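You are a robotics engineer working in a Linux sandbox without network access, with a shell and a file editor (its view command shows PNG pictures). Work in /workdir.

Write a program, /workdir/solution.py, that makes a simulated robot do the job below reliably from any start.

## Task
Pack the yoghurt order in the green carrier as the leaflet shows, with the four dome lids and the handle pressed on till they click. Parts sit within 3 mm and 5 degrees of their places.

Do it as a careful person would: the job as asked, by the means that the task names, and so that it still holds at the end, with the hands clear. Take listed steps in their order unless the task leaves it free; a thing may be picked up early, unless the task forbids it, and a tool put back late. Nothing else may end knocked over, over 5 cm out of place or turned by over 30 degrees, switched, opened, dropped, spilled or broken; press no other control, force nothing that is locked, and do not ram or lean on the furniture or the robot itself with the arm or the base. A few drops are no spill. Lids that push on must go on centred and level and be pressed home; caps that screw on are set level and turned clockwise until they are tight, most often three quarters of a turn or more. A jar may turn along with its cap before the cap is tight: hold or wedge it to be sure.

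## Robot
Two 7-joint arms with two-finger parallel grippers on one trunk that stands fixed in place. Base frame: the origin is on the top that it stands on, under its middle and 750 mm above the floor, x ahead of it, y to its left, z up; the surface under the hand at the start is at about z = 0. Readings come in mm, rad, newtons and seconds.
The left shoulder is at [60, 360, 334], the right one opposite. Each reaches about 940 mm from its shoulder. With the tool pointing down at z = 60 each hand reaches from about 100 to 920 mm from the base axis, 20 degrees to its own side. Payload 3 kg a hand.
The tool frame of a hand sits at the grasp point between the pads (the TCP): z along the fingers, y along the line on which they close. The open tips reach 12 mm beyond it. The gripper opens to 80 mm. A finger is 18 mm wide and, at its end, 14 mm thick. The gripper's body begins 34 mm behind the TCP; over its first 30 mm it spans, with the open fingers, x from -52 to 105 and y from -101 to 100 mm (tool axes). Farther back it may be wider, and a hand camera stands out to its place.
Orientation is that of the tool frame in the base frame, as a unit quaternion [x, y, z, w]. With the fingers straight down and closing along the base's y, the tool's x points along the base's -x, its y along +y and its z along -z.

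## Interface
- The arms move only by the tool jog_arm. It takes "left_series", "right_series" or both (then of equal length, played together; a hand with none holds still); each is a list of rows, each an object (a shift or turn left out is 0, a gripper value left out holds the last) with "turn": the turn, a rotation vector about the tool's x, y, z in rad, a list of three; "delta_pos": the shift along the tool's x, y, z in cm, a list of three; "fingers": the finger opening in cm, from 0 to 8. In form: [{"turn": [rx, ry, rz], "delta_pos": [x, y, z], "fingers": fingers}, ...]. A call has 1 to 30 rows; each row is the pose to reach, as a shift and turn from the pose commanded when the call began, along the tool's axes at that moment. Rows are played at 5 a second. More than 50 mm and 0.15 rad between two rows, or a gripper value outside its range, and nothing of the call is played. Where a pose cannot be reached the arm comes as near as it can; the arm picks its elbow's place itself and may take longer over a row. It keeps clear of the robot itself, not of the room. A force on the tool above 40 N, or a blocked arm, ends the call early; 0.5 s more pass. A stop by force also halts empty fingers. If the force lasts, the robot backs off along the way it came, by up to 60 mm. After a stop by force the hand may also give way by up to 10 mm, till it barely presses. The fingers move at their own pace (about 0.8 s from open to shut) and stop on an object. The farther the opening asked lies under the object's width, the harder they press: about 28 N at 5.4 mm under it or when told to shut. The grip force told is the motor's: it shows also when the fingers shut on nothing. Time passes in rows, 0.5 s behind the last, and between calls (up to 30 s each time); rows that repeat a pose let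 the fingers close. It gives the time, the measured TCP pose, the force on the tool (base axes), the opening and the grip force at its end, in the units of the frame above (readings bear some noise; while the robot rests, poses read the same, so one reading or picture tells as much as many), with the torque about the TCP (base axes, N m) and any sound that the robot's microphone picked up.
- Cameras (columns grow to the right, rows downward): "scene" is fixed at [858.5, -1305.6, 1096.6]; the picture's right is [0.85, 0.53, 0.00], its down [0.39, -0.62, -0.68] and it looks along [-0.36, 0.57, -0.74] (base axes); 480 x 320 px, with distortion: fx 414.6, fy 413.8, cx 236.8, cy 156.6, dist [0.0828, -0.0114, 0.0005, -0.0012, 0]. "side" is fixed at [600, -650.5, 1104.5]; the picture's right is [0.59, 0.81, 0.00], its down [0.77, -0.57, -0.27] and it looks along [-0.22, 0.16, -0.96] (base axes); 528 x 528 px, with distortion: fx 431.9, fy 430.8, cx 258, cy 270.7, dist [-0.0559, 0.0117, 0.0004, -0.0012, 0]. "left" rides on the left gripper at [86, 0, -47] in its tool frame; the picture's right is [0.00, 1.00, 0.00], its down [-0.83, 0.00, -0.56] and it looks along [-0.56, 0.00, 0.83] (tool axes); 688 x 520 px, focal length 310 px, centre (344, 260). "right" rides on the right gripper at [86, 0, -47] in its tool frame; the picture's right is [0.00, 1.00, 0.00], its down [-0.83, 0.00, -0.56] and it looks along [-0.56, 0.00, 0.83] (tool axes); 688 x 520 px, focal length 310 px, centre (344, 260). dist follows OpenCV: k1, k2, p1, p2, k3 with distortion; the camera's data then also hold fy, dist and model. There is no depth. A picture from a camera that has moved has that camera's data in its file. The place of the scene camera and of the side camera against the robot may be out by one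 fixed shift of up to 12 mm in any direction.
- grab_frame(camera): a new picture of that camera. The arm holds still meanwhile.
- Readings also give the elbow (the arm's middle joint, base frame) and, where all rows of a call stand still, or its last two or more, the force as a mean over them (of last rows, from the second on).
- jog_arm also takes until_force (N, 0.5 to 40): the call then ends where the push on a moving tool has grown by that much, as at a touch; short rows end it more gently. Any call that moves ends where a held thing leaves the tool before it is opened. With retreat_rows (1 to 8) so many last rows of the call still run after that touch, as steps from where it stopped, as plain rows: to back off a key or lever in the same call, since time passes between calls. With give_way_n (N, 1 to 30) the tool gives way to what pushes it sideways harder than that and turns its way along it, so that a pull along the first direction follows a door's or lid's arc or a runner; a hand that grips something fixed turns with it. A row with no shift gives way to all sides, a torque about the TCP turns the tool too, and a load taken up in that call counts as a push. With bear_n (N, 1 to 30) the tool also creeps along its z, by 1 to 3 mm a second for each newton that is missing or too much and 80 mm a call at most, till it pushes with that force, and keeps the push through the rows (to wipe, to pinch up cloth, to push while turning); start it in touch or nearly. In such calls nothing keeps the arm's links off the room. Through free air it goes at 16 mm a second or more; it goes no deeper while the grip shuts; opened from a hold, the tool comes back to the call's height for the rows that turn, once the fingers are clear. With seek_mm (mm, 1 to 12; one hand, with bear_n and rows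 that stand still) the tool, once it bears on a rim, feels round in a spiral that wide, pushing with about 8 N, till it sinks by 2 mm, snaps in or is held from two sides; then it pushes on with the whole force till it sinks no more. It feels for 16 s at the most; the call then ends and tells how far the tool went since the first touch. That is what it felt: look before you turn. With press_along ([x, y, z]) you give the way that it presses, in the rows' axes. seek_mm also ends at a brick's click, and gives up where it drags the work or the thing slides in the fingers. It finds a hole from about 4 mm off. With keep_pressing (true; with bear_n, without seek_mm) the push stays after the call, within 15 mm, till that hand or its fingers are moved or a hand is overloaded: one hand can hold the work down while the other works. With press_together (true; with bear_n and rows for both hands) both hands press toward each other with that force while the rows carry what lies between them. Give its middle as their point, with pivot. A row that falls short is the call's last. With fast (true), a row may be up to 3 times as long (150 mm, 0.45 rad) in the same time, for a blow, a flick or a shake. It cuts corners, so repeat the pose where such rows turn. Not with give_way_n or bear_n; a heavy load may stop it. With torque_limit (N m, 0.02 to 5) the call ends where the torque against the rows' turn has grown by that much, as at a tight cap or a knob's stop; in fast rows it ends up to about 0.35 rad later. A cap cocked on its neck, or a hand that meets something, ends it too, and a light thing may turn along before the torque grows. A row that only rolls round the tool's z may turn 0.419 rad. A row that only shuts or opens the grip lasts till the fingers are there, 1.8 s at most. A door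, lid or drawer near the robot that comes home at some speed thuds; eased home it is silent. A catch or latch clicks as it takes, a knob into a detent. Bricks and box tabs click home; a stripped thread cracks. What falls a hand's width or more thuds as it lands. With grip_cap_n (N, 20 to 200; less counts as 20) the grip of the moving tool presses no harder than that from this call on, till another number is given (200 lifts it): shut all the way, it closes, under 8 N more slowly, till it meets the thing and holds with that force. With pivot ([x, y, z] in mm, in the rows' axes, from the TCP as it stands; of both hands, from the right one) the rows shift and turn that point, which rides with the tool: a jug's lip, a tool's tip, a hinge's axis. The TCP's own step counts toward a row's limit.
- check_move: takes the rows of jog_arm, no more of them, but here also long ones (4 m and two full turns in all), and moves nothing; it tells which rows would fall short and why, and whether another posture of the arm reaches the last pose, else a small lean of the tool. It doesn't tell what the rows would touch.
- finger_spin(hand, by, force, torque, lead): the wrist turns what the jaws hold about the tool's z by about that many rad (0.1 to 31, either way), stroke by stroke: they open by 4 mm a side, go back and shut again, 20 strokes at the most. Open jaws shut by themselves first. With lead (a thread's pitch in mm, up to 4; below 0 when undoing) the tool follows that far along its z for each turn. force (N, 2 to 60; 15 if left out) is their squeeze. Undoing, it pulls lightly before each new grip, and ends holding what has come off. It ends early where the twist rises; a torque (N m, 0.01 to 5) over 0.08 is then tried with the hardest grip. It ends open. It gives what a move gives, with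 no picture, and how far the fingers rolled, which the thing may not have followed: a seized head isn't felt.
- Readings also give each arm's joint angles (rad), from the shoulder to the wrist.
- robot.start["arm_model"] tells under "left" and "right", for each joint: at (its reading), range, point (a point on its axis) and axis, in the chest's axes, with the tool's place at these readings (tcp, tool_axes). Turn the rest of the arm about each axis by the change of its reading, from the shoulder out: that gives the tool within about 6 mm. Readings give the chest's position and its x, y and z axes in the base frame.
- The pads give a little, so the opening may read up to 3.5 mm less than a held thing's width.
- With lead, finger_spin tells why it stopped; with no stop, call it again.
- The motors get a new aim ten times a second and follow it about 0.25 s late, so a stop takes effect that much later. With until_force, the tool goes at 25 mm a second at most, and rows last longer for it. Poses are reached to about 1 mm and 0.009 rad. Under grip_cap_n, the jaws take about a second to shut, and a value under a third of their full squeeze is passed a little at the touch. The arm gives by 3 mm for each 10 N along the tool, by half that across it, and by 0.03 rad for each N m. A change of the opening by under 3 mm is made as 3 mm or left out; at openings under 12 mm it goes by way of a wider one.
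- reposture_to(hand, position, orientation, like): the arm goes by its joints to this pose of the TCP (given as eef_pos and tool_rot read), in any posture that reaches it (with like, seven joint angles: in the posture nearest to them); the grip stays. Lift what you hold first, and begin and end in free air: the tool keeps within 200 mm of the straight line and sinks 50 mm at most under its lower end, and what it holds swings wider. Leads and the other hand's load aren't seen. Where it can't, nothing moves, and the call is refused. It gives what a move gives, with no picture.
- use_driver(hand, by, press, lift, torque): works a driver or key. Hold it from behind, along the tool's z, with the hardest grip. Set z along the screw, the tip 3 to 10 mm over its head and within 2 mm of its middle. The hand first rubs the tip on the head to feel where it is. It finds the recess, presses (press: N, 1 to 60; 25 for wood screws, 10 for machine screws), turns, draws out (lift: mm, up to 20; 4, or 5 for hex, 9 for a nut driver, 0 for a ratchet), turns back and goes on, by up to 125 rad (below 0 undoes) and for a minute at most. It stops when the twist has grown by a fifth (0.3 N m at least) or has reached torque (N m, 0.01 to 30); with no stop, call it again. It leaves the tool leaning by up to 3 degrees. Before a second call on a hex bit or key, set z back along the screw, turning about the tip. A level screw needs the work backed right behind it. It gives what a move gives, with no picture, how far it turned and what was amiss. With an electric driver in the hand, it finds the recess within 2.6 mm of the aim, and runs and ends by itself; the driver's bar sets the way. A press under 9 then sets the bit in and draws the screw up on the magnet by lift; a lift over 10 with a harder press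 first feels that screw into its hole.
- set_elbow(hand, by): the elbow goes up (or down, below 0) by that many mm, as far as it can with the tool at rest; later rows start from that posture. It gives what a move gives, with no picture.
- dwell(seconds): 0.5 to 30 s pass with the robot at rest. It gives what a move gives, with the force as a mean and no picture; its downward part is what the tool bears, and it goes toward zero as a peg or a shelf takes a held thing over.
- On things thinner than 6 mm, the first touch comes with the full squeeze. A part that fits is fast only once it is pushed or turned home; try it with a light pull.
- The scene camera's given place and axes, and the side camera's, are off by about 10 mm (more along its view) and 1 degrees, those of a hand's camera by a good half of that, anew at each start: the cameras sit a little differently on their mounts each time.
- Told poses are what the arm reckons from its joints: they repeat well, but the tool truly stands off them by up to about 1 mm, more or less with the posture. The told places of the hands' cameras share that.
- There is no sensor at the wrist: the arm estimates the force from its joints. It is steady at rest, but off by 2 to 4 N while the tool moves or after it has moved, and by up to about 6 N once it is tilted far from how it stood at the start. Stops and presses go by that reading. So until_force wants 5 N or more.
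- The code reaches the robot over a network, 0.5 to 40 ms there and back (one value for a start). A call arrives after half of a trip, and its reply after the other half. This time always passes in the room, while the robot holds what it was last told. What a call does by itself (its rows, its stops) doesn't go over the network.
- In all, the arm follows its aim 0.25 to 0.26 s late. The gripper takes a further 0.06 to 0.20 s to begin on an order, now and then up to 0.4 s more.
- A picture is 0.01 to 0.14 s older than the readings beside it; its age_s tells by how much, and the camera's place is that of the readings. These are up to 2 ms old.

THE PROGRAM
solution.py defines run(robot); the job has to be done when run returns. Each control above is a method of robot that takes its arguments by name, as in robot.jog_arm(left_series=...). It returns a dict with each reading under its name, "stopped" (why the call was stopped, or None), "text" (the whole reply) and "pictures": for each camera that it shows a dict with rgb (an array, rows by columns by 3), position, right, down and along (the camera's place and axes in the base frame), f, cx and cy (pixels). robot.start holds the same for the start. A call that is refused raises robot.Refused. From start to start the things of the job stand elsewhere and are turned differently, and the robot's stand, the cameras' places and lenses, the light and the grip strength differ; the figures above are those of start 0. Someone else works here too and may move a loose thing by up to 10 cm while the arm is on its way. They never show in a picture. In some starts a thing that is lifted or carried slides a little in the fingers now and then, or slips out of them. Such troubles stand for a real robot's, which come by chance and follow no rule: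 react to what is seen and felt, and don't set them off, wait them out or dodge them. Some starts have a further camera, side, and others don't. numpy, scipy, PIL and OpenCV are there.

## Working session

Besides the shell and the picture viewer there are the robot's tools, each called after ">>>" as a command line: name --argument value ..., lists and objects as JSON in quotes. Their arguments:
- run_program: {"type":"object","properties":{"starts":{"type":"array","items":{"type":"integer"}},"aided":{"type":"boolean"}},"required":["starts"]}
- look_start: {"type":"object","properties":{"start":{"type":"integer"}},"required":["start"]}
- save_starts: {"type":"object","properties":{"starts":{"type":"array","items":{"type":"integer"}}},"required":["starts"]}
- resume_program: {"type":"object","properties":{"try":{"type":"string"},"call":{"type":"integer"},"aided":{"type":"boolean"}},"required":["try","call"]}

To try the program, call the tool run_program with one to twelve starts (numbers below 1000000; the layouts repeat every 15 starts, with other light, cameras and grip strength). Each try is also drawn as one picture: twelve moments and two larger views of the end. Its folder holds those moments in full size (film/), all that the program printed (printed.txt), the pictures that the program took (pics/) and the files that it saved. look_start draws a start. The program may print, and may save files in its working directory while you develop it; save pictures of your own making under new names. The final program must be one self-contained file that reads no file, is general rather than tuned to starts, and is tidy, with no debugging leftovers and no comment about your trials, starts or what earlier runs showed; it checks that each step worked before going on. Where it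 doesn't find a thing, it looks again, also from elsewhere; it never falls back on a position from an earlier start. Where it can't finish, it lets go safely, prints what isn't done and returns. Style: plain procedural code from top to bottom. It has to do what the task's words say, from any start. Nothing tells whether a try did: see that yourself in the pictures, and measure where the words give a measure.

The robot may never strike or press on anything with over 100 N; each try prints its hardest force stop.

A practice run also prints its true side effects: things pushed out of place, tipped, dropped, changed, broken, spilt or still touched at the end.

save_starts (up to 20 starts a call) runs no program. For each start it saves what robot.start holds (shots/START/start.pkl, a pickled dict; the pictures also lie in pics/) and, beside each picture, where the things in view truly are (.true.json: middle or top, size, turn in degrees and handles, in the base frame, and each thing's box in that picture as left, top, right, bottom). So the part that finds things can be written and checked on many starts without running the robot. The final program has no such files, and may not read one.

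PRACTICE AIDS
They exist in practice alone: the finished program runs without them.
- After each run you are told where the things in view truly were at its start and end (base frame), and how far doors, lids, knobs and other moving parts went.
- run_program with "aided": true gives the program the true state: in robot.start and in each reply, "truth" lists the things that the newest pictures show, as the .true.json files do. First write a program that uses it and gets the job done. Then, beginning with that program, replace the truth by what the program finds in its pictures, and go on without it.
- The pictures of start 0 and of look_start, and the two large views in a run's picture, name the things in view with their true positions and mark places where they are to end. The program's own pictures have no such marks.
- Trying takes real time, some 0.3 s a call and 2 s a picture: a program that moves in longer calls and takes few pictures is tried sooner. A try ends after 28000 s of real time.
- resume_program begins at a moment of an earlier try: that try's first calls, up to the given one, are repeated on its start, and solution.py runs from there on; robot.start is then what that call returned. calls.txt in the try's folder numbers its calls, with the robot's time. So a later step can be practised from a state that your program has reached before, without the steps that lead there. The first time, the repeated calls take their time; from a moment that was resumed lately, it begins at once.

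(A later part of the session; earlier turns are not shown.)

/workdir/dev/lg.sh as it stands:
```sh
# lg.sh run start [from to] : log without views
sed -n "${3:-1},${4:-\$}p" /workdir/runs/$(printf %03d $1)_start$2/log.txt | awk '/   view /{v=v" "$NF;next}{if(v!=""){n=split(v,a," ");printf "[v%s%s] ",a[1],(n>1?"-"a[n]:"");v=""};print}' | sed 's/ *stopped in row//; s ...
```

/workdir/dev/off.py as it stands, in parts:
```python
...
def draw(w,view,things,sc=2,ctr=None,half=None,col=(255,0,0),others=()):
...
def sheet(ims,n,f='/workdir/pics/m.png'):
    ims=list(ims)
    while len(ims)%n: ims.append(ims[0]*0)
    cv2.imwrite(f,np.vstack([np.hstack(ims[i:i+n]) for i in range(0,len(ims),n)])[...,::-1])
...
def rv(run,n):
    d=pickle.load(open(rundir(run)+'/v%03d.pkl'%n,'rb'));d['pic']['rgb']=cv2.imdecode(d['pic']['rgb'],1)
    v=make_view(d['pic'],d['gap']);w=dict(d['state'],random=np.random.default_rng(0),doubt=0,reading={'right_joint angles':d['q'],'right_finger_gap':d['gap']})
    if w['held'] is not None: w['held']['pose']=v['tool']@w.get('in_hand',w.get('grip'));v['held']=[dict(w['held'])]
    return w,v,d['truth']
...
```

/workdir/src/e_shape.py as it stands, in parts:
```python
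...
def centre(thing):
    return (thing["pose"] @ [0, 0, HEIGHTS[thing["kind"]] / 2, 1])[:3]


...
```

```bash
cd /workdir; W=170 sh dev/lg.sh 9 0 | tail -n +331; echo ======; W=170 sh dev/lg.sh 9 5 | awk '/PLAN lid/{f=1} f' | grep -v " carrier \| below \| rack " | head -150
```

```text
[v127] 867.3 c398 rack 0.83 44 [-0.2 -0.1 -0.2]
 867.3 c398 see 0.38 58 [0.1 -0.2 0. ] 0.16 err [0.2 0.3 1. ] tilt 0
[v128] 869.1 c400 rack 0.84 43 [-0.1 -0.1 0.2]
 869.1 c400 see 0.42 56 [0. 0.1 0.1] 0.18 err [0.1 0.3 1.2] tilt 0
 872.9 c402 gripped 23.10 16.30
 874.6 c403 lifted 23.10 16.90
[v129] 874.6 c404 held 0.39 0.55 60 [-0.2 -0.2 -0.1] [0.3 0.3 0.2] 23.10 16.90 err [0.3 -0.1 1.4] tilt 0
 874.6 c404 bring ((4.3), 16, array([0.3, -0. , -0.5, 2.6, 0.7, 0.8, 0.8]))
[v130] 876.8 c406 held 0.70 0.72 61 [0.1 -0.1 -0.1] [-0.1 0. -0. ] 23.10 16.90 err [0. 0.6 0.7] tilt 0
 876.8 c406 carrier 0.63 78 [-0. 0.4 -0.3]
[v131] 878.3 c408 held 0.67 0.66 61 [-0.2 -0.1 0.1] [-0.1 0. 0.1] 23.10 16.30 err [0.2 -0.2 0.8] tilt 0
 878.3 c408 carrier 0.65 66 [0.1 -0.3 0.1]
 881.3 c410 inserted -0.18 [-1.7, 3.1, 1.9] 23.10
[v132] 884.4 c413 carrier 0.64 97 [-0.2 0.2 -0.3]
 884.4 c413 confirm 0.66 65 [-0. 1. 1.6] 0.61 err [-0.5 0.4 1.1] tilt 0
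 884.4 c413 PLAN spoon (101, -55, 6) [319.8 -184.2 63. ] 1.21 cost 4.81 lean 20.00 w 23 drop 8 True
[v133] 888.0 c416 rack 0.89 69 [-0.2 0.4 0.1]
 888.0 c416 see 0.47 58 [0.3 -0.4 0. ] 0.76 err [-0.1 0.8 1.2] tilt 0
[v134] 889.8 c418 rack 0.89 70 [0.1 -0.1 -0.3]
 889.8 c418 see 0.52 56 [0. -0.2 -0.2] 0.36 err [0. 0.6 0.7] tilt 0
 893.5 c420 gripped 23.10 18.50
 895.1 c421 lifted 23.10 18.10
[v135] 895.1 c422 held 0.24 0.64 61 [-0.5 -0.4 0. ] [0.5 -0.7 0.3] 23.10 18.10 err [0.1 0.3 1. ] tilt 0
 895.1 c422 bring ((3.6), 8, array([-0.6, 0. , 0.1, 2.5, 0.5, 0.8, 0.8]))
[v136] 901.1 c426 held 0.60 0.73 61 [0.1 -0.1 0.5] [-0. 0.8 0.1] 23.10 18.00 err [0.5 0.2 0.5] tilt 0
 901.1 c426 carrier 0.68 104 [0.1 -0.1 0.3]
[v137] 902.5 c428 held 0.70 0.70 61 [-0.1 -0. 0.1] [-0. 0.1 0. ] 23.10 18.60 err [0.2 -0.1 -0. ] tilt 0
 902.5 c428 carrier 0.67 81 [-0.1 -0.1 -0. ]
 906.2 c430 inserted -0.26 [-2.6, 1.6, 3.2] 23.10
[v138] 909.6 c433 carrier 0.67 102 [0.1 0. -0.1]
 909.6 c433 confirm 0.67 65 [-0.1 0.6 1.7] 1.53 err [-0.1 0.1 1.3] tilt 1
 909.6 c433 PLAN handle (0, 0, 8) [259.9 -209.3 81.9] 0.14 cost 3.79 lean 50.00 w 4 drop 0 True
[v139] 913.9 c436 rack 0.88 49 [-0.4 0.1 0.4]
 913.9 c436 see 0.72 120 [0.4 0. -0.2] 0.01 
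[v140] 915.7 c438 rack 0.89 51 [0.5 0.3 0.2]
 915.7 c438 see 0.71 109 [0.7 0. -0.1] 0.48 
 920.0 c440 gripped 3.70 17.20
 921.7 c441 lifted 3.70 16.50
[v141] 921.7 c442 held 0.34 0.79 70 [-0. -0.7 0. ] [0.2 0. 0.4] 3.70 16.50 
 921.7 c442 bring ((0.5), 0, array([-0.4, 0.1, 0.2, 2.4, -0.2, 1.6, -0.1]))
[v142] 926.3 c445 held 0.60 0.62 69 [0. -0.1 -0.1] [-0.1 0. 0.1] 3.70 17.70 
 926.3 c445 carrier 0.59 64 [0.6 -0.1 0.2]
[v143] 927.6 c447 held 0.59 0.65 68 [0.3 -0.2 -0.5] [-0.2 0.9 0.2] 3.70 16.60 
 927.6 c447 carrier 0.61 62 [-0. 0. -0.1]
 931.5 c449 inserted 3.11 [0.7, 1.4, -0.1] 3.70
 935.6 c450 ! 18 FORCEsnap [9.3 -0.2 -8.8] 
 935.6 c450 pressed -3.19 [-0.6, 1.2, -1.1] 3.70
[v144] 939.3 c453 carrier 0.61 60 [-0.7 0.3 -0. ]
 939.3 c453 confirm 0.68 120 [0.3 0.1 0.5] 0.05 
======
 392.5 c280 PLAN lid (45, 45, 60.5) [385.5 -867.9 20.2] 1.02 cost 2.16 lean 30.00 w 58 drop 0 True
[v93] 408.7 c283 see 0.57 156 [0.3 0.2 0.2] 1.06 
[v94] 410.5 c285 see 0.53 156 [-0.2 0.1 0. ] 0.99 
 414.9 c287 ! 2 (right hand): the held thing left the tool; the commanded pose is now the measured one None [-0.1 0.3 0.1] 
 414.9 c287 gripped 52.00 15.30
 416.5 c288 lifted 56.80 3.20
[v95] 416.5 c289 held 0.27 0.33 139 [0.3 -0.3 0.4] [-0. -0. -0.] 56.80 3.20 
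 416.5 c289 bring ((0.4), 0, array([-0.3, -0.1, 0. , 2.7, -0. , 1. , -0. ]))
[v96] 420.5 c292 held 0.37 0.39 140 [-0.5 -0.1 0.8] [-0.3 -0.3 -0.2] 56.80 3.40 
[v97] 422.0 c294 held 0.30 0.50 138 [-0.2 1. -0.6] [0.1 0.5 0.1] 58.00 7.00 
 425.8 c296 inserted 2.97 [0.0, -0.6, 1.9] 59.20
 429.2 c297 ! 14 FORCEsnap [3.3 -0.2 -8.1] 
 429.2 c297 pressed -2.33 [-0.7, -1.3, 1.7] 59.80
 432.6 c300 confirm 0.60 140 [-0.4 0.1 0.8] 1.47 
 432.6 c300 PLAN lid (-45, 45, 60.5) [515.7 -655.9 21.2] 0.69 cost 1.41 lean 10.00 w 58 drop 0 True
[v99] 438.4 c303 see 0.59 156 [-0.4 -0.5 -0.3] 0.71 err [0.3 0.6 0.9] tilt 0
[v100] 440.2 c305 see 0.58 156 [-0.2 0.2 -0.5] 0.79 err [0.1 0.8 0.4] tilt 0
 444.2 c307 ! 2 (right hand): the held thing left the tool; the commanded pose is now the measured one None [-0.5 0. 0. ] 
 444.2 c307 gripped 56.00 4.50
 445.9 c308 lifted 56.00 4.30
[v101] 445.9 c309 held 0.29 0.32 139 [-0.6 0.1 0.8] [0.1 0.3 0. ] 56.00 4.30 err [0.7 -0.4 -0.5] tilt 0
 445.9 c309 bring ((0.9), 0, array([-0.6, -0.2, 0. , 2.9, -0. , 0.6, -0.1]))
[v102] 448.4 c311 held 0.30 0.34 138 [-2.4 0.7 1.6] [0.2 -1.1 0. ] 56.00 4.60 err [2.2 -0.2 -2.6] tilt 1
[v103] 449.9 c313 held 0.35 0.35 138 [0. 0.1 0.1] [0. -0.1 0. ] 56.00 3.90 err [2.1 0.3 -2.3] tilt 0
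 453.2 c315 inserted 3.16 [-0.3, 0.4, 2.7] 59.20
 456.7 c316 ! None snap [-0.3 -0. -7.8] [-0.6 -0. -0. 2.8 -0. 0.5 -0.1]
 456.7 c316 pressed -3.44 [-2.3, 0.1, 21.5] 59.50
 461.0 c318 ! None None [0.1 -0.2 7.1] [-0.6 -0.1 -0. 2.8 -0. 0.6 -0.1]
 461.0 c319 confirm 0.67 117 [0.6 1.4 1. ] 0.92 err [-0.4 0.3 0.9] tilt 0
 461.0 c319 PLAN lid (45, -45, 60.5) [580.9 -783.7 17.5] 10.28 cost 0.94 lean -0.00 w 58 drop 0 True
[v105] 467.1 c322 see 0.36 156 [-0.4 -0.1 0.6] 10.92 
[v106] 468.9 c324 see 0.38 156 [0.1 -0.1 0.1] 10.87 
 472.4 c326 gripped 56.80 3.40
 473.9 c327 lifted 56.80 3.20
[v107] 473.9 c328 held 0.17 0.21 141 [-0.9 0.2 1.3] [0.1 0.1 -0. ] 56.80 3.20 
 473.9 c328 bring ((0.7), 0, array([-0.2, -0.1, -0. , 2.8, -0. , 0.4, 0. ]))
[v108] 477.5 c330 held 0.26 0.32 141 [-1.3 0.2 1.5] [0.5 -0.1 0. ] 56.80 3.70 
[v109] 479.0 c332 held 0.39 0.45 143 [-0.2 0.1 0.5] [0.4 -0.4 0. ] 58.20 7.90 
 482.3 c334 inserted 3.52 [0.8, -1.4, 2.0] 59.80
 486.1 c335 ! 15 FORCEsnap [-0.8 -0.2 -9. ] 
 486.1 c335 pressed -1.98 [-0.1, -2.0, 3.2] 60.00
 489.4 c338 confirm 0.67 116 [0.2 1.3 0.4] 0.72 
 489.4 c338 PLAN lid (-45, -45, 60.5) [522.5 -944.6 17.7] 11.33 cost 1.30 lean 10.00 w 58 drop 0 True
[v111] 496.2 c341 see 0.58 156 [0.3 -1.4 1.1] 10.17 
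[v112] 498.0 c343 see 0.59 156 [-0.1 0.2 -0.3] 10.30 
 501.9 c345 ! 2 (right hand): the held thing left the tool; the commanded pose is now the measured one None [0. 0.1 -0.2] 
 501.9 c345 gripped 56.00 4.10
 503.4 c346 lifted 56.00 3.70
[v113] 503.4 c347 held 0.27 0.36 139 [-3.3 -0.1 2.7] [-0. -1.6 -0. ] 56.00 3.70 
 503.4 c347 bring ((0.8), 0, array([-1. , 0. , 0.5, 2.6, -0. , 0.7, 0. ]))
[v114] 508.3 c349 held 0.35 0.35 139 [-0.1 -0.1 -0. ] [0.2 0. 0. ] 56.00 3.50 
[v115] 509.9 c351 held 0.32 0.43 140 [0.2 0.6 -0. ] [0.3 0.1 0.1] 56.50 4.80 
 513.2 c353 inserted 3.29 [-0.3, -0.8, 1.2] 59.00
 516.7 c354 ! None snap [-0.3 -0.4 -7.4] [-0.9 0.2 0.4 2.6 -0.1 0.6 0.1]
 516.7 c354 pressed -3.81 [-2.2, 1.1, 20.3] 59.50
 520.6 c356 ! None None [0.5 0.2 7.9] [-0.9 0.1 0.4 2.6 -0. 0.7 0.1]
 520.6 c357 confirm 0.68 117 [0.6 0.7 0.7] 0.99 
 520.6 c357 PLAN honey (101, 0, 12.5) [501. -142.8 32.4] 1.27 cost 4.44 lean 10.00 w 33 drop 0 True
[v117] 548.1 c360 see 0.69 136 [0.7 0.5 -2.1] 0.57 err [0.7 0.6 -0.6] tilt 0
[v118] 550.0 c362 see 0.65 126 [0.5 0.3 -0.9] 0.36 err [1.2 0.9 -1.5] tilt 0
 553.7 c364 gripped 33.20 17.70
 555.4 c365 lifted 33.20 18.10
[v119] 555.4 c366 held 0.56 0.64 93 [0.6 0.2 -0.7] [0.1 -0.4 0. ] 33.20 18.10 err [0.2 0.4 0.1] tilt 0
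 555.4 c366 bring ((3.8), 0, array([1.2, -0.8, -1.5, 2.9, -1.4, 1. , -0.7]))
 560.6 c368 REFUSED [1. -0.8 -1.2 2.9 -1.3 1.1 -0.8] [array([0.9, -0.6, -1. , 2.8, -1. , 1.1, -0.7]), array([1.1, -0.8, -1.2, 2.9, -1.3, 1.1, -0.8]), array([1.2, -0.8, -1
 560.6 c368 REFUSED [1. -0.8 -1.2 2.9 -1.3 1.1 -0.8] [array([1. , -1. , -1.2, 3. , -1.3, 1.2, -0.9]), array([1.2, -0.8, -1.5, 2.9, -1.4, 1. , -0.7])]
 561.9 c369 REFUSED [1.2 -0.8 -1.4 2.9 -1.3 0.9 -0.8] [array([1.2, -0.8, -1.4, 2.9, -1.3, 1. , -0.8]), array([1.2, -0.8, -1.5, 2.9, -1.4, 1. , -0.7])]
 561.9 c369 bring ((3.6), 0, array([1.2, -0.8, -1.5, 2.9, -1.4, 1. , -0.7]))
 561.9 c369 REFUSED [1.2 -0.8 -1.4 2.9 -1.3 0.9 -0.8] [array([1.2, -0.8, -1.5, 2.9, -1.4, 1. , -0.7])]
 563.8 c370 REFUSED [1.1 -0.6 -1.2 2.9 -1.3 0.9 -0.6] [array([1.1, -0.7, -1.3, 2.9, -1.3, 1. , -0.6]), array([1.2, -0.8, -1.5, 2.9, -1.4, 1. , -0.7])]
 565.0 c371 REFUSED [1. -0.9 -1.1 2.9 -1.2 1.2 -0.8] [array([1. , -0.9, -1.1, 2.8, -1.2, 1.2, -0.8]), array([1.2, -0.8, -1.5, 2.9, -1.4, 1. , -0.7])]
 565.0 c371 bring ((4.5), 6, array([1.2, -0.8, -1.5, 2.9, -1.4, 1. , -0.7]))
 565.0 c371 REFUSED [1. -0.9 -1.1 2.9 -1.2 1.2 -0.8] [array([1.2, -0.8, -1.5, 2.9, -1.4, 1. , -0.7])]
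 567.2 c372 REFUSED [1.2 -0.8 -1.4 2.8 -1.2 1. -0.8] [array([1.2, -0.8, -1.4, 2.8, -1.2, 1.1, -0.8]), array([1.2, -0.8, -1.5, 2.9, -1.4, 1. , -0.7])]
 568.3 c373 REFUSED [1.2 -0.7 -1.3 2.8 -1.1 1. -0.7] [array([1.2, -0.8, -1.3, 2.8, -1.1, 1.1, -0.7]), array([1.2, -0.8, -1.5, 2.9, -1.4, 1. , -0.7])]
 568.3 c373 bring ((5.5), 6, array([1.2, -0.8, -1.5, 2.9, -1.4, 1. , -0.7]))
 568.3 c373 REFUSED [1.2 -0.7 -1.3 2.8 -1.1 1. -0.7] [array([1.2, -0.8, -1.5, 2.9, -1.4, 1. , -0.7])]
 570.2 c374 REFUSED [1.2 -0.7 -1.2 2.8 -1.1 1. -0.6] [array([1.2, -0.8, -1.3, 2.8, -1.2, 1. , -0.6]), array([1.2, -0.8, -1.5, 2.9, -1.4, 1. , -0.7])]
 570.2 c374 REFUSED [1.2 -0.7 -1.2 2.8 -1.1 1. -0.6] [array([1.2, -0.7, -1.3, 2.9, -1.4, 0.9, -0.5]), array([1.2, -0.8, -1.5, 2.9, -1.4, 1. , -0.7])]
 570.2 c374 bring ((0.8), 0, array([-0.4, 0.4, -0.5, 2.3, -0. , 0.6, -1.1]))
[v120] 574.9 c376 held 0.64 0.67 93 [-0.4 -0.1 0.3] [0.1 0.1 0. ] 33.20 18.20 err [1.3 0.4 -0.9] tilt 1
 579.5 c378 set aside [376.1 -764. 30.4] 0.21
 591.2 c386 PLAN honey (101, 0, 12.5) [374.3 -764.2 32. ] 3.18 cost 4.83 lean 10.00 w 33 drop 0 True
[v124] 619.5 c389 see 0.70 136 [1.9 -0.1 -0.1] 0.28 err [1.1 -0.2 0.9] tilt 0
[v125] 621.2 c391 see 0.75 124 [-0.3 0.3 -0.2] 0.22 err [0.9 0.1 0.6] tilt 0
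 624.7 c393 gripped 33.20 18.60
 626.0 c394 ! 4 (right hand): the held thing left the tool; the commanded pose is now the measured one None [-3.6 0.2 21.3] 
 626.0 c394 lifted 16.20 0.00
 626.0 c394 LOST 16.20 0.00 [376.1 -763.9 86.9]
[v126-128] 637.5 c403 cands honey [((0.59), 375, -764, 32)]
 637.5 c403 redness [nan nan]
 637.5 c403 PLAN honey (101, 0, 12.5) [390. -68.3 30.8] 0.57 cost 5.22 lean 20.00 w 33 drop 0 True
[v129] 668.1 c407 see 0.70 135 [0.4 -0.2 -0.5] 0.51 err [0.3 0.5 -0.7] tilt 0
[v130] 669.9 c409 see 0.71 134 [0.1 0.1 0.3] 0.50 err [0.4 0.6 -0.4] tilt 0
 673.6 c411 gripped 33.20 18.70
 675.3 c412 lifted 33.20 17.90
[v131] 675.3 c413 held 0.51 0.70 94 [-0.8 0.1 0.4] [0.2 0.2 0.1] 33.20 17.90 err [1. 0.4 -0.7] tilt 0
 675.3 c413 bring ((3.7), 0, array([1.3, -0.8, -1.5, 2.9, -1.5, 1.1, -0.5]))
 679.6 c414 REFUSED [1.1 -0.8 -1. 2.8 -1. 1.4 -0.5] [array([1.1, -0.9, -1. , 2.8, -1. , 1.4, -0.5]), array([1.3, -0.8, -1.5, 2.9, -1.5, 1.1, -0.5])]
 680.7 c415 REFUSED [1.1 -0.8 -1. 2.7 -1. 1.4 -0.7] [array([1.2, -0.9, -1. , 2.7, -1. , 1.4, -0.6]), array([1.3, -0.8, -1.5, 2.9, -1.5, 1.1, -0.5])]
 682.0 c416 REFUSED [1.1 -0.7 -1.2 2.8 -1.1 1.2 -0.7] [array([1.2, -0.8, -1.2, 2.8, -1.2, 1.2, -0.7]), array([1.3, -0.8, -1.5, 2.9, -1.5, 1.1, -0.5])]
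 682.0 c416 bring ((3.0), 0, array([1.3, -0.8, -1.5, 2.9, -1.5, 1.1, -0.5]))
 682.0 c416 REFUSED [1.1 -0.7 -1.2 2.8 -1.1 1.2 -0.7] [array([1.3, -0.8, -1.5, 2.9, -1.5, 1.1, -0.5])]
 683.7 c417 REFUSED [1.3 -0.6 -1.2 2.7 -1. 1.1 -0.7] [array([1.3, -0.7, -1.2, 2.7, -1.1, 1.2, -0.6]), array([1.3, -0.8, -1.5, 2.9, -1.5, 1.1, -0.5])]
 684.9 c418 REFUSED [1.2 -0.7 -1.3 2.8 -1.2 1.1 -0.7] [array([1.2, -0.7, -1.3, 2.8, -1.2, 1.1, -0.7]), array([1.3, -0.8, -1.5, 2.9, -1.5, 1.1, -0.5])]
 684.9 c418 bring ((3.3), 0, array([1.3, -0.8, -1.5, 2.9, -1.5, 1.1, -0.5]))
 684.9 c418 REFUSED [1.2 -0.7 -1.3 2.8 -1.2 1.1 -0.7] [array([1.3, -0.8, -1.5, 2.9, -1.5, 1.1, -0.5])]
 686.2 c419 REFUSED [1.1 -0.7 -1.2 2.9 -1.3 1. -0.8] [array([1.1, -0.7, -1.2, 2.9, -1.3, 1. , -0.8]), array([1.3, -0.8, -1.5, 2.9, -1.5, 1.1, -0.5])]
 686.2 c419 REFUSED [1.1 -0.7 -1.2 2.9 -1.3 1. -0.8] [array([1. , -0.9, -1.2, 2.9, -1.3, 1.1, -0.6]), array([1.3, -0.8, -1.5, 2.9, -1.5, 1.1, -0.5])]
 686.2 c419 bring ((4.2), 6, array([1.3, -0.8, -1.5, 2.9, -1.5, 1.1, -0.5]))
 686.2 c419 REFUSED [1.1 -0.7 -1.2 2.9 -1.3 1. -0.8] [array([1.3, -0.8, -1.5, 2.9, -1.5, 1.1, -0.5])]
 688.5 c420 REFUSED [1.3 -0.5 -1.3 2.8 -1.3 1. -0.5] [array([1.3, -0.6, -1.4, 2.8, -1.3, 1. , -0.5]), array([1.3, -0.8, -1.5, 2.9, -1.5, 1.1, -0.5])]
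 689.6 c421 REFUSED [1.4 -0.5 -1.2 2.8 -1.2 1.1 -0.3] [array([1.4, -0.5, -1.3, 2.8, -1.3, 1.1, -0.3]), array([1.3, -0.8, -1.5, 2.9, -1.5, 1.1, -0.5])]
 689.6 c421 bring ((1.1), 0, array([1.2, 0.4, -0.6, 2.3, -0. , 0.8, -0.8]))
[v132] 693.3 c423 held 0.61 0.63 94 [0.3 -0.1 -0.2] [0.1 -0.1 0. ] 33.20 18.20 err [-0.5 0.9 -0.4] tilt 0
 698.0 c425 set aside [488.6 -156.2 30.5] 0.25
 709.3 c433 PLAN honey (101, 0, 12.5) [488.2 -156.2 33.5] 1.86 cost 4.88 lean 10.00 w 33 drop 0 True
[v136] 742.4 c436 see 0.70 136 [0.9 -0.3 -2.8] 0.60 err [1.1 0.5 -0.3] tilt 0
[v137] 744.3 c438 see 0.70 126 [0.3 0.5 -0.9] 0.29 err [1.4 0.9 -1.2] tilt 0
 748.0 c440 gripped 33.20 17.90
 749.8 c441 lifted 33.20 18.50
[v138] 749.8 c442 held 0.32 0.56 93 [0.1 0.3 -0.5] [0. -0.2 0. ] 33.20 18.50 err [-0. 1.1 0.3] tilt 0
 749.8 c442 bring ((4.8), 0, array([1.2, -0.8, -1.5, 2.9, -1.4, 1. , -0.7]))
 753.6 c443 REFUSED [1. -0.8 -1.1 2.9 -1.2 1.1 -0.5] [array([1. , -0.8, -1.2, 2.9, -1.2, 1.1, -0.5]), array([1.2, -0.8, -1.5, 2.9, -1.4, 1. , -0.7])]
 753.6 c443 REFUSED [1. -0.8 -1.1 2.9 -1.2 1.1 -0.5] [array([1.1, -0.9, -1.4, 2.9, -1.4, 1.1, -0.5]), array([1.2, -0.8, -1.5, 2.9, -1.4, 1. , -0.7])]
 755.0 c444 REFUSED [1.1 -0.8 -1.4 2.9 -1.2 1. -0.7] [array([1.2, -0.8, -1.4, 2.9, -1.3, 1. , -0.7]), array([1.2, -0.8, -1.5, 2.9, -1.4, 1. , -0.7])]
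 755.0 c444 bring ((4.2), 0, array([1.2, -0.8, -1.5, 2.9, -1.4, 1. , -0.7]))
 755.0 c444 REFUSED [1.1 -0.8 -1.4 2.9 -1.2 1. -0.7] [array([1.2, -0.8, -1.5, 2.9, -1.4, 1. , -0.7])]
 756.8 c445 REFUSED [1.1 -0.8 -1.3 2.9 -1.2 0.9 -0.8] [array([1.1, -0.9, -1.4, 2.9, -1.2, 1. , -0.8]), array([1.2, -0.8, -1.5, 2.9, -1.4, 1. , -0.7])]
 756.8 c445 REFUSED [1.1 -0.8 -1.3 2.9 -1.2 0.9 -0.8] [array([1. , -0.9, -1.3, 2.9, -1.2, 1. , -0.9]), array([1.2, -0.8, -1.5, 2.9, -1.4, 1. , -0.7])]
 756.8 c445 bring ((4.0), 0, array([1.2, -0.8, -1.5, 2.9, -1.4, 1. , -0.7]))
 756.8 c445 REFUSED [1.1 -0.8 -1.3 2.9 -1.2 0.9 -0.8] [array([1.2, -0.8, -1.5, 2.9, -1.4, 1. , -0.7])]
 758.9 c446 REFUSED [0.9 -0.8 -1.3 2.9 -1.1 0.9 -0.9] [array([1. , -0.9, -1.3, 2.9, -1.2, 1. , -0.9]), array([1.2, -0.8, -1.5, 2.9, -1.4, 1. , -0.7])]
 759.9 c447 REFUSED [1. -0.8 -1.2 2.8 -1.1 1. -0.7] [array([1.1, -0.9, -1.2, 2.8, -1.1, 1.1, -0.7]), array([1.2, -0.8, -1.5, 2.9, -1.4, 1. , -0.7])]
 759.9 c447 bring ((3.7), 0, array([1.2, -0.8, -1.5, 2.9, -1.4, 1. , -0.7]))
 759.9 c447 REFUSED [1. -0.8 -1.2 2.8 -1.1 1. -0.7] [array([1.2, -0.8, -1.5, 2.9, -1.4, 1. , -0.7])]
 761.8 c448 REFUSED [1. -0.8 -1.1 2.9 -1. 1.1 -0.9] [array([1. , -0.9, -1.1, 2.9, -1. , 1.2, -0.8]), array([1.2, -0.8, -1.5, 2.9, -1.4, 1. , -0.7])]
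 762.7 c449 REFUSED [1.1 -0.9 -1.2 2.8 -1.1 1.2 -0.8] [array([1.1, -0.9, -1.2, 2.8, -1.1, 1.3, -0.8]), array([1.2, -0.8, -1.5, 2.9, -1.4, 1. , -0.7])]
 762.7 c449 bring ((1.0), 0, array([-0.9, 0.3, -0.1, 2.3, -0. , 0.7, -0.3]))
[v139] 767.8 c451 held 0.47 0.62 93 [0.8 -0.2 -0.4] [-0.1 0.3 -0. ] 33.20 18.00 err [0.4 0.2 0.5] tilt 0
 772.5 c453 set aside [280.1 -795.8 30.8] 0.10
[v140-142] 784.0 c461 PLAN honey (101, 0, 12.5) [376.4 -764.5 29.3] 0.62 cost 5.16 lean -10.00 w 33 drop 0 True
[v143] 814.3 c464 see 0.71 126 [-0.5 0.1 1.8] 0.41 err [-0.1 0.6 0.1] tilt 0
[v144] 816.0 c466 see 0.68 125 [0.3 -0.2 0.1] 0.51 err [0.1 0.4 0.1] tilt 0
 819.7 c468 gripped 33.20 17.70
 821.3 c469 lifted 33.20 18.00
[v145] 821.3 c470 held 0.33 0.59 92 [0.1 0.3 -0.5] [-0.1 -0.2 0. ] 33.20 18.00 err [0.9 -0.1 1. ] tilt 0
 821.3 c470 bring ((5.4), 0, array([-1.3, -1.1, 1.7, 2.9, 1.4, 0.9, 0.7]))
[v146] 826.6 c473 held 0.53 0.58 92 [0.3 -0.1 -0. ] [0. 0.4 -0. ] 33.20 17.50 err [0.3 0.2 0.1] tilt 1
[v147] 828.1 c475 held 0.61 0.61 92 [0.1 -0. -0. ] [0.1 0.1 -0. ] 33.20 17.40 err [0.6 0.1 0.1] tilt 1
```

```bash
cd /workdir; ls runs/009_start5 | grep -v "^v[0-9]" ; grep -n -i "refus" runs/009_start5/calls.txt | cut -c1-400 | head -5; sed -n 366,372p runs/009_start5/calls.txt | cut -c1-500; cat dev/t23.py; cat dev/dry.py
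```

```text
calls.txt
film
film.png
log.txt
pics
printed.txt
solution.py
366 555.4 s grab_frame
367 559.5 s reposture_to
368 560.6 s reposture_to
369 561.9 s reposture_to
370 563.8 s reposture_to
371 565.0 s reposture_to
372 567.2 s reposture_to
exec(open('dev/off.py').read())
O=sum([pickle.load(open(f,'rb')) for f in glob.glob('runs/*/rep.pkl')],[])
def feats(q0,q1):
    sh=np.linspace(0,1,40)[:,None];J=q0+sh*(q1-q0)
    upper,elbow,wrist,tool=arm_frames(J)
    moving = np.concatenate([
        carried(elbow, np.array([[-82.5, 0, 200], [-82.5, 0, 290]])),
        carried(wrist, np.array([[0, 0, 0], [-88, 0, -25], [-88, 0, 60.0]])),
        carried(tool, np.array([[0, 65, -68], [0, -65, -68], [85, 0, -72], [0, 0, -15.0]]))], -2)
    radii = np.array([62, 70, 62, 52, 55, 42, 42, 32, 35])
    posts = np.array([[60, -360, z] for z in (40, 110, 180, 260, 334)], float)
    links = carried(upper, np.array([[0, 0, 90], [0, 0, 180.0]]))
    a=(norm(moving[..., None, :] - posts).min(-1) - 76-radii);b=norm(moving[..., None, :] - links[..., None, :, :]).min(-1)-50-radii
    p=tool[:,:3,3];dev=norm(p-p[0]-sh*(p[-1]-p[0])).max();sink=min(p[0,2],p[-1,2])-p[:,2].min()
    return np.r_[a.min(),a.min(0).argmin(),b[:,2:].min(),b[:,2:].min(0).argmin()+2,dev,sink,J[:,5].min(),joint_room(J).min()]
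if __name__=='__main__':
  F=np.array([feats(o['q0'],o['like']) for o in O]);R=np.array(['refused' in o for o in O])
  print(len(O),R.sum())
  for o,f in zip(O,F):
    if 'refused' in o: print(f,o['q0'],o['like'])
  print('ok');print(F[~R][np.argsort(F[~R,0])[:5]]);print(F[~R][np.argsort(F[~R,2])[:4]]);print(F[~R][np.argsort(F[~R,6])[:8]])
exec(open('dev/off.py').read())
import os
KIND={v:k for k,v in NAME.items()}
def dryworld(s):
    w=pickle.load(open('data/w%d.pkl'%s,'rb'));T=json.load(open('/workdir/shots/%d/pics/000_scene.true.json'%s))['things']
    for tr in T:
        k=KIND[tr['name']]
        if missing(w,k) and min(norm(centre(t)-tr['centre']) for t in w['things'])>15: w['things'].append(dict(kind=k,pose=shift(*tr['centre'])@shift(z=-HEIGHTS[k]/2)))
    if missing(w,'handle'):
        g=min(racked_guesses(w,'handle'),key=lambda p:p[0,3]);w['things'].append(dict(kind='handle',pose=g))
    w.update(held=None,random=np.random.default_rng(0),floor=8,doubt=0,reading={'right_joint angles':[0,-.2,0,2.4,0,1,-.8],'right_finger_gap':80})
    w['mat']=hull_planes(np.vstack([carried(t["pose"], SURFACES[t["kind"]])[:, :2] for t in w["things"] if tilt(t["pose"]) < 4 and abs(t["pose"][Z, 3] - MAT_TOP) < 4]))
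    return w
if __name__=='__main__':
  for s in map(int,sys.argv[1:]):
    w=dryworld(s);c=things_of(w,'carrier')[0];t0=time.time();txt='%d c(%d,%d,%d) '%(s,*c['pose'][:2,3],yaw_of(c['pose']))
    for step in [STEPS[int(i)] for i in os.environ.get('ST','012345')]:
        for t in w['things']:
            if t['kind'] in ('pot','berry','granola','lid') and step[0][0] in ('honey','spoon','handle') and 'seat' not in t:
                st=[s for k,s in open_seats(w,sum(STEPS,[])) if k==t['kind']][0];t.update(seat=st,pose=c['pose']@shift(*st))
        txt+=' '+step[0][0]+':'
        for kind,seat in sorted(step,key=lambda a:norm((c['pose']@np.r_[a[1],1])[:2]-SHOULDER[:2])):
          for rep in range(3):
            refresh_obstacles(w)
            goal=dict(seat=seat,pose=c['pose']@shift(*seat));parts=[t for t in things_of(w,kind) if 'seat' not in t]
            if not parts: break
            p=plan_next(w,kind,seat)
            if not p:
                txt+=' NONE(r%d,%s)'%(norm(goal['pose'][:2,3]-SHOULDER[:2]),[(*centre(t)[:2].astype(int).tolist(),int(tilt(t['pose']))) for t in parts])
                parts[0].update(goal);break
            w['reading']['right_finger_gap']=p['grip']['opening']
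            a=find_way(w,p['joints'],True);w['reading']['right_joint angles']=p['joints']
            w['held']=p['part'];w['in_hand']=np.linalg.inv(p['grip']['pose']);refresh_obstacles(w);w['reading']['right_finger_gap']=p['grip']['width']
            b=find_way(w,p['place']['joints'],True);w['reading']['right_joint angles']=p['place']['joints'];w['held']=None
            fl=lambda q:'F' if abs(q[4])>2 else 's' if abs(q[4])>.8 else ''
            seated='seat' in p['place']['goal']
            if p['cost']>4.5 or not a or not b or not seated:
                txt+=' [%.0f l%.0f%s d%d %s%s/%s%s%s]'%(p['cost'],np.degrees(np.arctan2(p['grip']['pose'][Z,X],-p['grip']['pose'][Z,Z])),'face'*(p['grip']['width']==2),p['place']['drop'],len(a) if a else 'X',fl(p['joints']),len(b) if b else 'X',fl(p['place']['joints']),'' if seated else ' ASIDE t%d %s %s'%(tilt(p['place']['pose']),p['place']['pose'][:2,3].round(),p['place']['pose'][:2,2].round(1)))
            if seated: p['part'].update(goal);break
            p['part']['pose']=p['place']['pose'] if tilt(p['place']['pose'])>45 else shift(*p['place']['pose'][:2,3],8)
    print(txt,'%.0f s'%(time.time()-t0),flush=True)
```

```bash
cd /workdir; W=170 sh dev/lg.sh 9 5 | awk '/c473/{f=1} f' | grep -v " carrier \| below \| rack " | head -90; ls runs/009_start5/film
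```

```text
[v146] 826.6 c473 held 0.53 0.58 92 [0.3 -0.1 -0. ] [0. 0.4 -0. ] 33.20 17.50 err [0.3 0.2 0.1] tilt 1
[v147] 828.1 c475 held 0.61 0.61 92 [0.1 -0. -0. ] [0.1 0.1 -0. ] 33.20 17.40 err [0.6 0.1 0.1] tilt 1
 832.0 c477 inserted 0.30 [-0.3, 0.0, 0.4] 33.20
 836.0 c480 confirm 0.67 94 [-1.2 -0.4 -0. ] 0.84 err [0.7 -0.1 -0.3] tilt 0
 836.0 c480 PLAN honey (-101, 0, 12.5) [280.3 -796.2 33.2] 0.95 cost 1.92 lean 10.00 w 33 drop 0 True
[v149] 843.5 c484 see 0.68 136 [-0.3 0.8 -1.3] 0.32 err [-0. 0.5 0.9] tilt 0
[v150] 845.3 c486 see 0.69 126 [0.3 -0.1 -0.9] 0.18 err [0.2 0.4 0.1] tilt 0
 849.5 c488 gripped 33.20 16.10
 851.0 c489 lifted 33.20 16.80
[v151] 851.0 c490 held 0.47 0.63 94 [-0.1 0.1 0.4] [-0.1 0. -0. ] 33.20 16.80 err [1.1 0.6 0.3] tilt 0
 851.0 c490 bring ((0.6), 0, array([-0.6, 0.1, -0.1, 2.7, 0.3, 0.5, 0.6]))
[v152] 853.0 c492 held 0.67 0.67 94 [0.1 0.1 -0.1] [-0.1 -0. -0. ] 33.20 16.00 err [0.7 0.8 0.6] tilt 0
[v153] 854.5 c494 held 0.66 0.66 94 [-0.1 -0. 0. ] [0. -0.1 0. ] 33.20 16.40 err [1.1 0.5 0.8] tilt 0
 858.4 c496 inserted 0.36 [0.2, 0.3, 1.7] 33.20
 861.9 c499 confirm 0.69 96 [0.3 0.2 0.7] 0.15 err [-0.1 0.6 0.6] tilt 0
 861.9 c499 PLAN spoon (101, 55, 6) [321.1 -284.5 63.4] 0.25 cost 6.93 lean 30.00 w 23 drop 16 True
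 868.8 c503 see 0.31 65 [0. -0.1 0. ] 0.08 err [-0. 0. 1.2] tilt 0
 870.6 c505 see 0.40 65 [0. -0.2 0. ] 0.37 err [0.1 -0. 1.1] tilt 0
 874.1 c507 gripped 23.00 17.90
 875.8 c508 lifted 23.00 18.00
[v157] 875.8 c509 held 0.36 0.52 81 [0.4 0.3 -0.1] [-0.1 -0.1 -0. ] 23.00 18.00 err [-0.4 0.4 1.5] tilt 0
 875.8 c509 bring ((3.5), 16, array([-0.2, -0.2, 0. , 2.8, -0.1, 1.1, -0.1]))
[v158] 877.4 c511 held 0.70 0.71 81 [0.2 -0. 0. ] [-0.1 0.1 -0. ] 23.00 17.80 err [-0.3 -0.5 0.8] tilt 0
[v159] 878.9 c513 held 0.64 0.65 81 [0.2 -0.1 -0. ] [-0.1 0.1 -0. ] 23.00 18.40 err [0. 0.3 1.6] tilt 0
 882.0 c515 inserted 0.47 [-0.8, -1.4, 1.6] 23.00
 885.1 c518 confirm 0.57 64 [-0.9 0.3 0.2] 1.58 err [-0.3 -0.4 0.1] tilt 2
 885.1 c518 PLAN spoon (-101, 55, 6) [319.4 -135.3 62.6] 1.00 cost 4.36 lean 10.00 w 2 drop 0 True
 889.0 c521 see 0.46 67 [0.1 -0. -0. ] 1.32 err [-0.3 -0.2 0.7] tilt 0
 890.8 c523 see 0.48 67 [0.5 0.2 0.2] 0.18 err [0.4 0.1 0.9] tilt 0
 894.5 c525 gripped 2.20 17.10
 896.2 c526 lifted 2.20 16.80
[v163] 896.2 c527 held 0.51 0.60 74 [-0.4 0.3 -0.5] [0.1 -0.4 -0.7] 2.20 16.80 err [0.2 0.6 1. ] tilt 0
 896.2 c527 bring ((0.6), 0, array([-0.3, -0.2, -0.6, 2.8, -0. , 0.7, 0.8]))
[v164] 902.8 c531 held 0.41 0.47 74 [-0.2 -0.5 0.1] [-0.3 1.3 -0.5] 2.20 17.00 err [-0.2 0.1 0.6] tilt 0
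[v165] 904.3 c533 held 0.37 0.49 74 [-0.3 -0.5 0. ] [-0.2 0.2 -0.4] 2.20 17.20 err [0.2 -0.5 0.8] tilt 0
 908.8 c535 ! 14 FORCENone [0.3 0. -0.8] 
 908.8 c535 inserted 0.81 [0.6, -1.3, 3.3] 2.20
 912.6 c538 confirm 0.62 64 [-0.1 -3. -0.1] 1.79 err [3.2 0.1 -0.2] tilt 2
 922.5 c544 confirm 0.33 192 [-0.3 -1.8 0.7] 2.85 err [1.4 -0.2 0.7] tilt 2
 922.5 c544 PLAN spoon (101, -55, 6) [319.7 -184.8 62.5] 0.53 cost 7.57 lean 20.00 w 23 drop 8 True
 928.3 c547 see 0.49 65 [0.7 -0.1 0.3] 0.14 err [-0.1 0.4 0.9] tilt 0
 930.1 c549 see 0.51 65 [0.1 -0.1 0.1] 0.23 err [0. 0.1 0.7] tilt 0
 933.6 c551 gripped 23.00 18.30
 935.3 c552 lifted 23.00 18.40
[v172] 935.3 c553 held 0.38 0.63 81 [0.7 0.3 0.1] [-0.1 0.1 0. ] 23.00 18.40 err [-0. 0.4 0.9] tilt 0
 935.3 c553 bring ((3.4), 8, array([-0.4, -0. , 0.4, 2.6, -0. , 0.9, -0.1]))
[v173] 940.0 c557 held 0.57 0.58 81 [-0.4 0. 0.5] [-0. 0.2 0. ] 23.00 17.50 err [0.3 0.4 0.1] tilt 0
[v174] 941.5 c559 held 0.60 0.61 81 [-0.3 0. 0.4] [-0. 0.3 -0. ] 23.00 17.80 err [0.3 0.1 0.2] tilt 0
 945.1 c561 inserted 0.24 [0.2, -0.6, 0.5] 23.00
 948.6 c564 confirm 0.53 62 [0.2 0.1 -0.1] 0.37 err [0.2 -0.3 0. ] tilt 1
 948.6 c564 PLAN spoon (-101, -55, 6) [319.9 -234.7 62.2] 0.78 cost 5.18 lean 20.00 w 23 drop 8 True
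 952.4 c567 see 0.50 67 [0.5 0. 0.2] 0.35 err [0.4 0. 0.4] tilt 0
 954.2 c569 see 0.47 65 [-0. -0.1 0.1] 0.37 err [0.4 0.2 0.6] tilt 0
 957.7 c571 gripped 23.00 18.20
 959.5 c572 lifted 23.00 17.90
[v178] 959.5 c573 held 0.59 0.62 81 [0.2 0.1 -0.2] [0.1 0. 0. ] 23.00 17.90 err [0. 0.6 1. ] tilt 0
 959.5 c573 bring ((3.3), 8, array([-0.6, 0.1, 0. , 2.4, -0.2, 1. , -0.4]))
[v179] 965.1 c577 held 0.58 0.58 81 [1.7 -0. 0.9] [0.2 2.5 0. ] 23.00 18.10 err [-1.9 0.2 0.3] tilt 0
[v180] 966.6 c579 held 0.55 0.58 81 [0.2 0.1 -0.1] [0.2 -0.1 0.1] 23.00 18.30 err [0.1 -0. 0.7] tilt 0
 970.3 c581 inserted -0.23 [-1.4, -2.2, 1.8] 23.00
 973.8 c584 confirm 0.44 65 [-0.5 0.2 0.9] 0.62 err [0.1 -0.1 0.7] tilt 0
 973.8 c584 PLAN handle (0, 0, 8) [258.5 -210.2 81. ] 0.59 cost 3.86 lean 40.00 w 4 drop 0 True
 978.3 c587 see 0.52 120 [1.3 0.1 -0. ] 0.41 
 980.1 c589 see 0.51 120 [0.1 0.2 -0. ] 0.42 
 984.4 c591 gripped 3.80 17.20
 986.1 c592 lifted 3.80 17.10
[v184] 986.1 c593 held 0.35 0.51 70 [-0.3 0.3 -0.1] [-0.3 0.4 -0.1] 3.80 17.10 
 986.1 c593 bring ((1.0), 0, array([-0.6, -0.1, -0.1, 2.6, 0.5, 1.2, 0.6]))
[v185] 993.0 c598 held 0.19 0.30 67 [-0.7 -0.2 0.1] [0.4 1.7 0.3] 3.80 16.70 
[v186] 994.5 c600 held 0.21 0.35 65 [-1.3 -0.2 -0.6] [0.5 0.5 0.2] 3.80 17.50 
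 998.4 c602 inserted 2.56 [-0.1, -0.2, 1.0] 3.80
1002.9 c603 ! None snap [2.6 0.1 -7.2] [-0.6 0. -0.1 2.6 0.6 1.1 0.4]
1002.9 c603 pressed -8.74 [-3.5, -0.1, 25.1] 3.80
1007.0 c605 ! None None [-3.3 -0.2 7.2] [-0.6 -0.1 -0.1 2.6 0.6 1.1 0.5]
1007.0 c606 confirm 0.47 106 [0.9 -3.1 -0.2] 1.15 
1020.8 c613 confirm 0.48 378 [0.3 -0.4 0.8] 0.14 
00_0s.png
01_44s.png
02_90s.png
03_134s.png
04_188s.png
05_235s.png
06_335s.png
07_415s.png
08_575s.png
09_824s.png
10_915s.png
11_1024s.png
```

```bash
cd /workdir; ls runs; for r in runs/007_* runs/008_*; do echo == $r; grep -n "LID_GAP\|set_fingers(world, 0" $r/solution.py | head -3; awk '/PLAN lid/{f=1} /PLAN honey/{f=0} f' $r/log.txt | grep -v " carrier \| below \| view \| see \|bring" | cut -c1-150 | sed 's/  */ /g' | head -48; done
```

```text
002_start0
003_start0
004_start0
005_start0
005_start4
005_start9
006_start1
006_start10
006_start11
006_start12
006_start13
006_start14
006_start2
006_start3
006_start5
006_start6
006_start7
006_start8
007_start5
008_start5
009_start0
009_start1
009_start2
009_start5
== runs/007_start5
1124:    set_fingers(world, 0)
 418.1 c296 PLAN lid (45, 45, 58.5) [ 385.8 -867.8 19.7] 0.97 cost 2.30 lean 20.00 drop 0 True
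 429.2 c303 gripped 52.00
 430.7 c304 lifted 51.80
 430.7 c305 held 0.20 134 [-1.3 -0.2 1.3] [ 0.3 -1.6 0.1]
 434.4 c308 held 0.30 132 [-4.3 0.3 2.5] [-0.2 -0.9 -0.1]
 435.8 c310 held 0.30 132 [-0.3 0. 0.2] [-0.2 -0.2 -0.1]
 439.6 c312 ! stopped in row 10 (right hand): the force on the tool changed by as much as was asked; the commanded pose now None [-0.1 0. -1.4] 
 439.6 c312 inserted 4.29 [-0.4, 0.4, 2.4] 59.00
 442.0 c313 ! stopped in row 9 (right hand): the force on the tool changed by as much as was asked; the commanded pose now l None [ 5. 0.1 -14.
 442.0 c313 pressed 4.09 [-0.6, -0.1, 3.0] 59.00
 443.7 c315 held 0.58 142 [ 5.3 -0. -2.4] [ 0.5 -12.5 0.3]
 445.1 c317 held 0.59 142 [ 0.1 0. -0.1] [ 0.2 -0.2 0.2]
 448.5 c319 inserted 3.64 [-1.2, -1.6, 5.2] 59.00
 451.0 c320 ! stopped in row 10 (right hand): the force on the tool changed by as much as was asked; the commanded pose now snap [ 6.9 0.6 -11.
 451.0 c320 pressed 1.94 [1.0, -0.7, 3.5] 59.20
 455.1 c323 confirm 0.64 139 [0.5 1.3 2.4] 1.86 
 455.1 c323 PLAN lid (-45, 45, 58.5) [ 515.6 -656.8 19.7] 0.75 cost 1.49 lean 10.00 drop 0 True
 464.9 c330 gripped 51.00
 466.6 c331 lifted 51.00
 466.6 c332 held 0.20 135 [0.8 0. 1.3] [-0.2 1. -0. ]
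 469.8 c335 held 0.22 135 [1.3 0. 0.7] [-0. 1.9 -0. ]
 471.3 c337 held 0.40 139 [-0. -0.4 2.2] [-0.1 0.2 -0. ]
 474.8 c339 inserted 2.87 [-0.1, -0.8, 2.2] 58.20
 477.5 c340 ! stopped in row 11 (right hand): the force on the tool changed by as much as was asked; the commanded pose now snap [ 1. -0.3 -12.
 477.5 c340 pressed 1.27 [-0.5, -0.4, 4.5] 58.20
 481.0 c343 confirm 0.65 119 [1.3 0.6 2.9] 1.00 err [-0.7 0.2 1. ] tilt 0
 481.0 c343 PLAN lid (45, -45, 58.5) [ 580.8 -784.5 16.8] 10.25 cost 0.94 lean 0.00 drop 0 True
 491.0 c350 gripped 52.00
 492.7 c351 lifted 52.00
 492.7 c352 held 0.13 134 [-0.3 0.1 -0.2] [-0.1 -0.2 -0. ]
 495.9 c354 held 0.19 136 [-0.8 -0.1 0.8] [ 0.2 0.5 -0. ]
 498.0 c356 held 0.49 143 [-0.4 0.1 1.1] [ 0.6 0.3 -0. ]
 501.5 c358 inserted 2.95 [-0.3, -1.4, 1.7] 59.80
 504.5 c359 ! stopped in row 12 (right hand): the force on the tool changed by as much as was asked; the commanded pose now snap [ -0.2 0.5 -12.
 504.5 c359 pressed 1.25 [0.6, -0.7, 2.3] 59.80
 507.9 c362 confirm 0.68 115 [-0.5 1. 2.5] 0.67 
 507.9 c362 PLAN lid (-45, -45, 58.5) [ 522.8 -944.1 17.7] 11.52 cost 0.94 lean 0.00 drop 0 True
 518.4 c369 gripped 53.00
 520.0 c370 lifted 52.50
 520.0 c371 held 0.11 134 [-1.1 0.2 -0.6] [-0. -0.1 0. ]
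 524.0 c373 held 0.22 134 [-2.4 0.3 0.5] [ 0.1 -0.3 0. ]
 525.4 c375 held 0.33 138 [-3. -0.3 1. ] [-0.1 -0.5 -0. ]
 529.1 c377 ! stopped in row 10 (right hand): the force on the tool changed by as much as was asked; the commanded pose now None [-0.4 -0. -2.8] 
 529.1 c377 inserted 5.81 [1.5, -0.5, 3.0] 60.20
 531.9 c378 ! stopped in row 11 (right hand): the force on the tool changed by as much as was asked; the commanded pose now None [ -1.2 -0.1 -15.
 531.9 c378 pressed 4.51 [1.1, -1.9, 1.3] 60.20
 533.6 c380 held 0.52 142 [ 3.6 0.1 -1.8] [-0.6 -6. -0.1]
 534.8 c382 held 0.52 142 [ 0. -0. -0.] [-0.2 0. -0. ]
== runs/008_start5
1124:    set_fingers(world, 0)
```

```bash
cd /workdir; awk '/PLAN lid/{f=1} /PLAN honey/{f=0} f' runs/007_start5/log.txt | grep "view\|held" | cut -c1-80 | sed 's/  */ /g' | head -40; cat dev/rv.py
```

```text
 423.8 c299 view 115
 425.5 c301 view 116
 430.7 c305 view 117
 430.7 c305 held 0.20 134 [-1.3 -0.2 1.3] [ 0.3 -1.6 0.1]
 434.4 c308 view 118
 434.4 c308 held 0.30 132 [-4.3 0.3 2.5] [-0.2 -0.9 -0.1]
 435.8 c310 view 119
 435.8 c310 held 0.30 132 [-0.3 0. 0.2] [-0.2 -0.2 -0.1]
 443.7 c315 view 120
 443.7 c315 held 0.58 142 [ 5.3 -0. -2.4] [ 0.5 -12.5 0.3]
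 445.1 c317 view 121
 445.1 c317 held 0.59 142 [ 0.1 0. -0.1] [ 0.2 -0.2 0.2]
 455.1 c323 view 122
 458.9 c326 view 123
 460.6 c328 view 124
 466.6 c332 view 125
 466.6 c332 held 0.20 135 [0.8 0. 1.3] [-0.2 1. -0. ]
 469.8 c335 view 126
 469.8 c335 held 0.22 135 [1.3 0. 0.7] [-0. 1.9 -0. ]
 471.3 c337 view 127
 471.3 c337 held 0.40 139 [-0. -0.4 2.2] [-0.1 0.2 -0. ]
 481.0 c343 view 128
 485.4 c346 view 129
 487.1 c348 view 130
 492.7 c352 view 131
 492.7 c352 held 0.13 134 [-0.3 0.1 -0.2] [-0.1 -0.2 -0. ]
 495.9 c354 view 132
 495.9 c354 held 0.19 136 [-0.8 -0.1 0.8] [ 0.2 0.5 -0. ]
 498.0 c356 view 133
 498.0 c356 held 0.49 143 [-0.4 0.1 1.1] [ 0.6 0.3 -0. ]
 507.9 c362 view 134
 513.2 c365 view 135
 515.0 c367 view 136
 520.0 c371 view 137
 520.0 c371 held 0.11 134 [-1.1 0.2 -0.6] [-0. -0.1 0. ]
 524.0 c373 view 138
 524.0 c373 held 0.22 134 [-2.4 0.3 0.5] [ 0.1 -0.3 0. ]
 525.4 c375 view 139
 525.4 c375 held 0.33 138 [-3. -0.3 1. ] [-0.1 -0.5 -0. ]
 533.6 c380 view 140
exec(open('dev/off.py').read())
# rv.py run cols scale overlay views...
run,cols,sc,ov=sys.argv[1],int(sys.argv[2]),float(sys.argv[3]),int(sys.argv[4]);ims=[]
for n in map(int,sys.argv[5:]):
    w,v,T=rv(run,n);th=[t for t in w['things'] if t['kind']!='leaflet']
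    im=draw(w,v,th if ov else [],sc,others=th);cv2.putText(im,str(n),(4,20),0,.7,(255,255,0),2);ims.append(im)
sheet(ims,cols)
```

```bash
cd /workdir; cat > dev/t28.py <<'E'
exec(open('dev/off.py').read())
ims=[]
for run,n in (('7:5',117),('7:5',118),('7:5',119),('7:5',120),('7:5',131),('7:5',133),('9:0',67),('9:0',93),('9:0',94)):
    w,v,_=rv(run,n);h=w['held']
    im=draw(w,v,[h],2.2,centre(h),110);cv2.putText(im,'%s %d gap %.1f'%(run,n,w['reading']['right_finger_gap']),(4,20),0,.7,(255,255,0),2);ims.append(im)
sheet(ims,3)
E
python3 dev/t28.py
```

```text
(no output)
```

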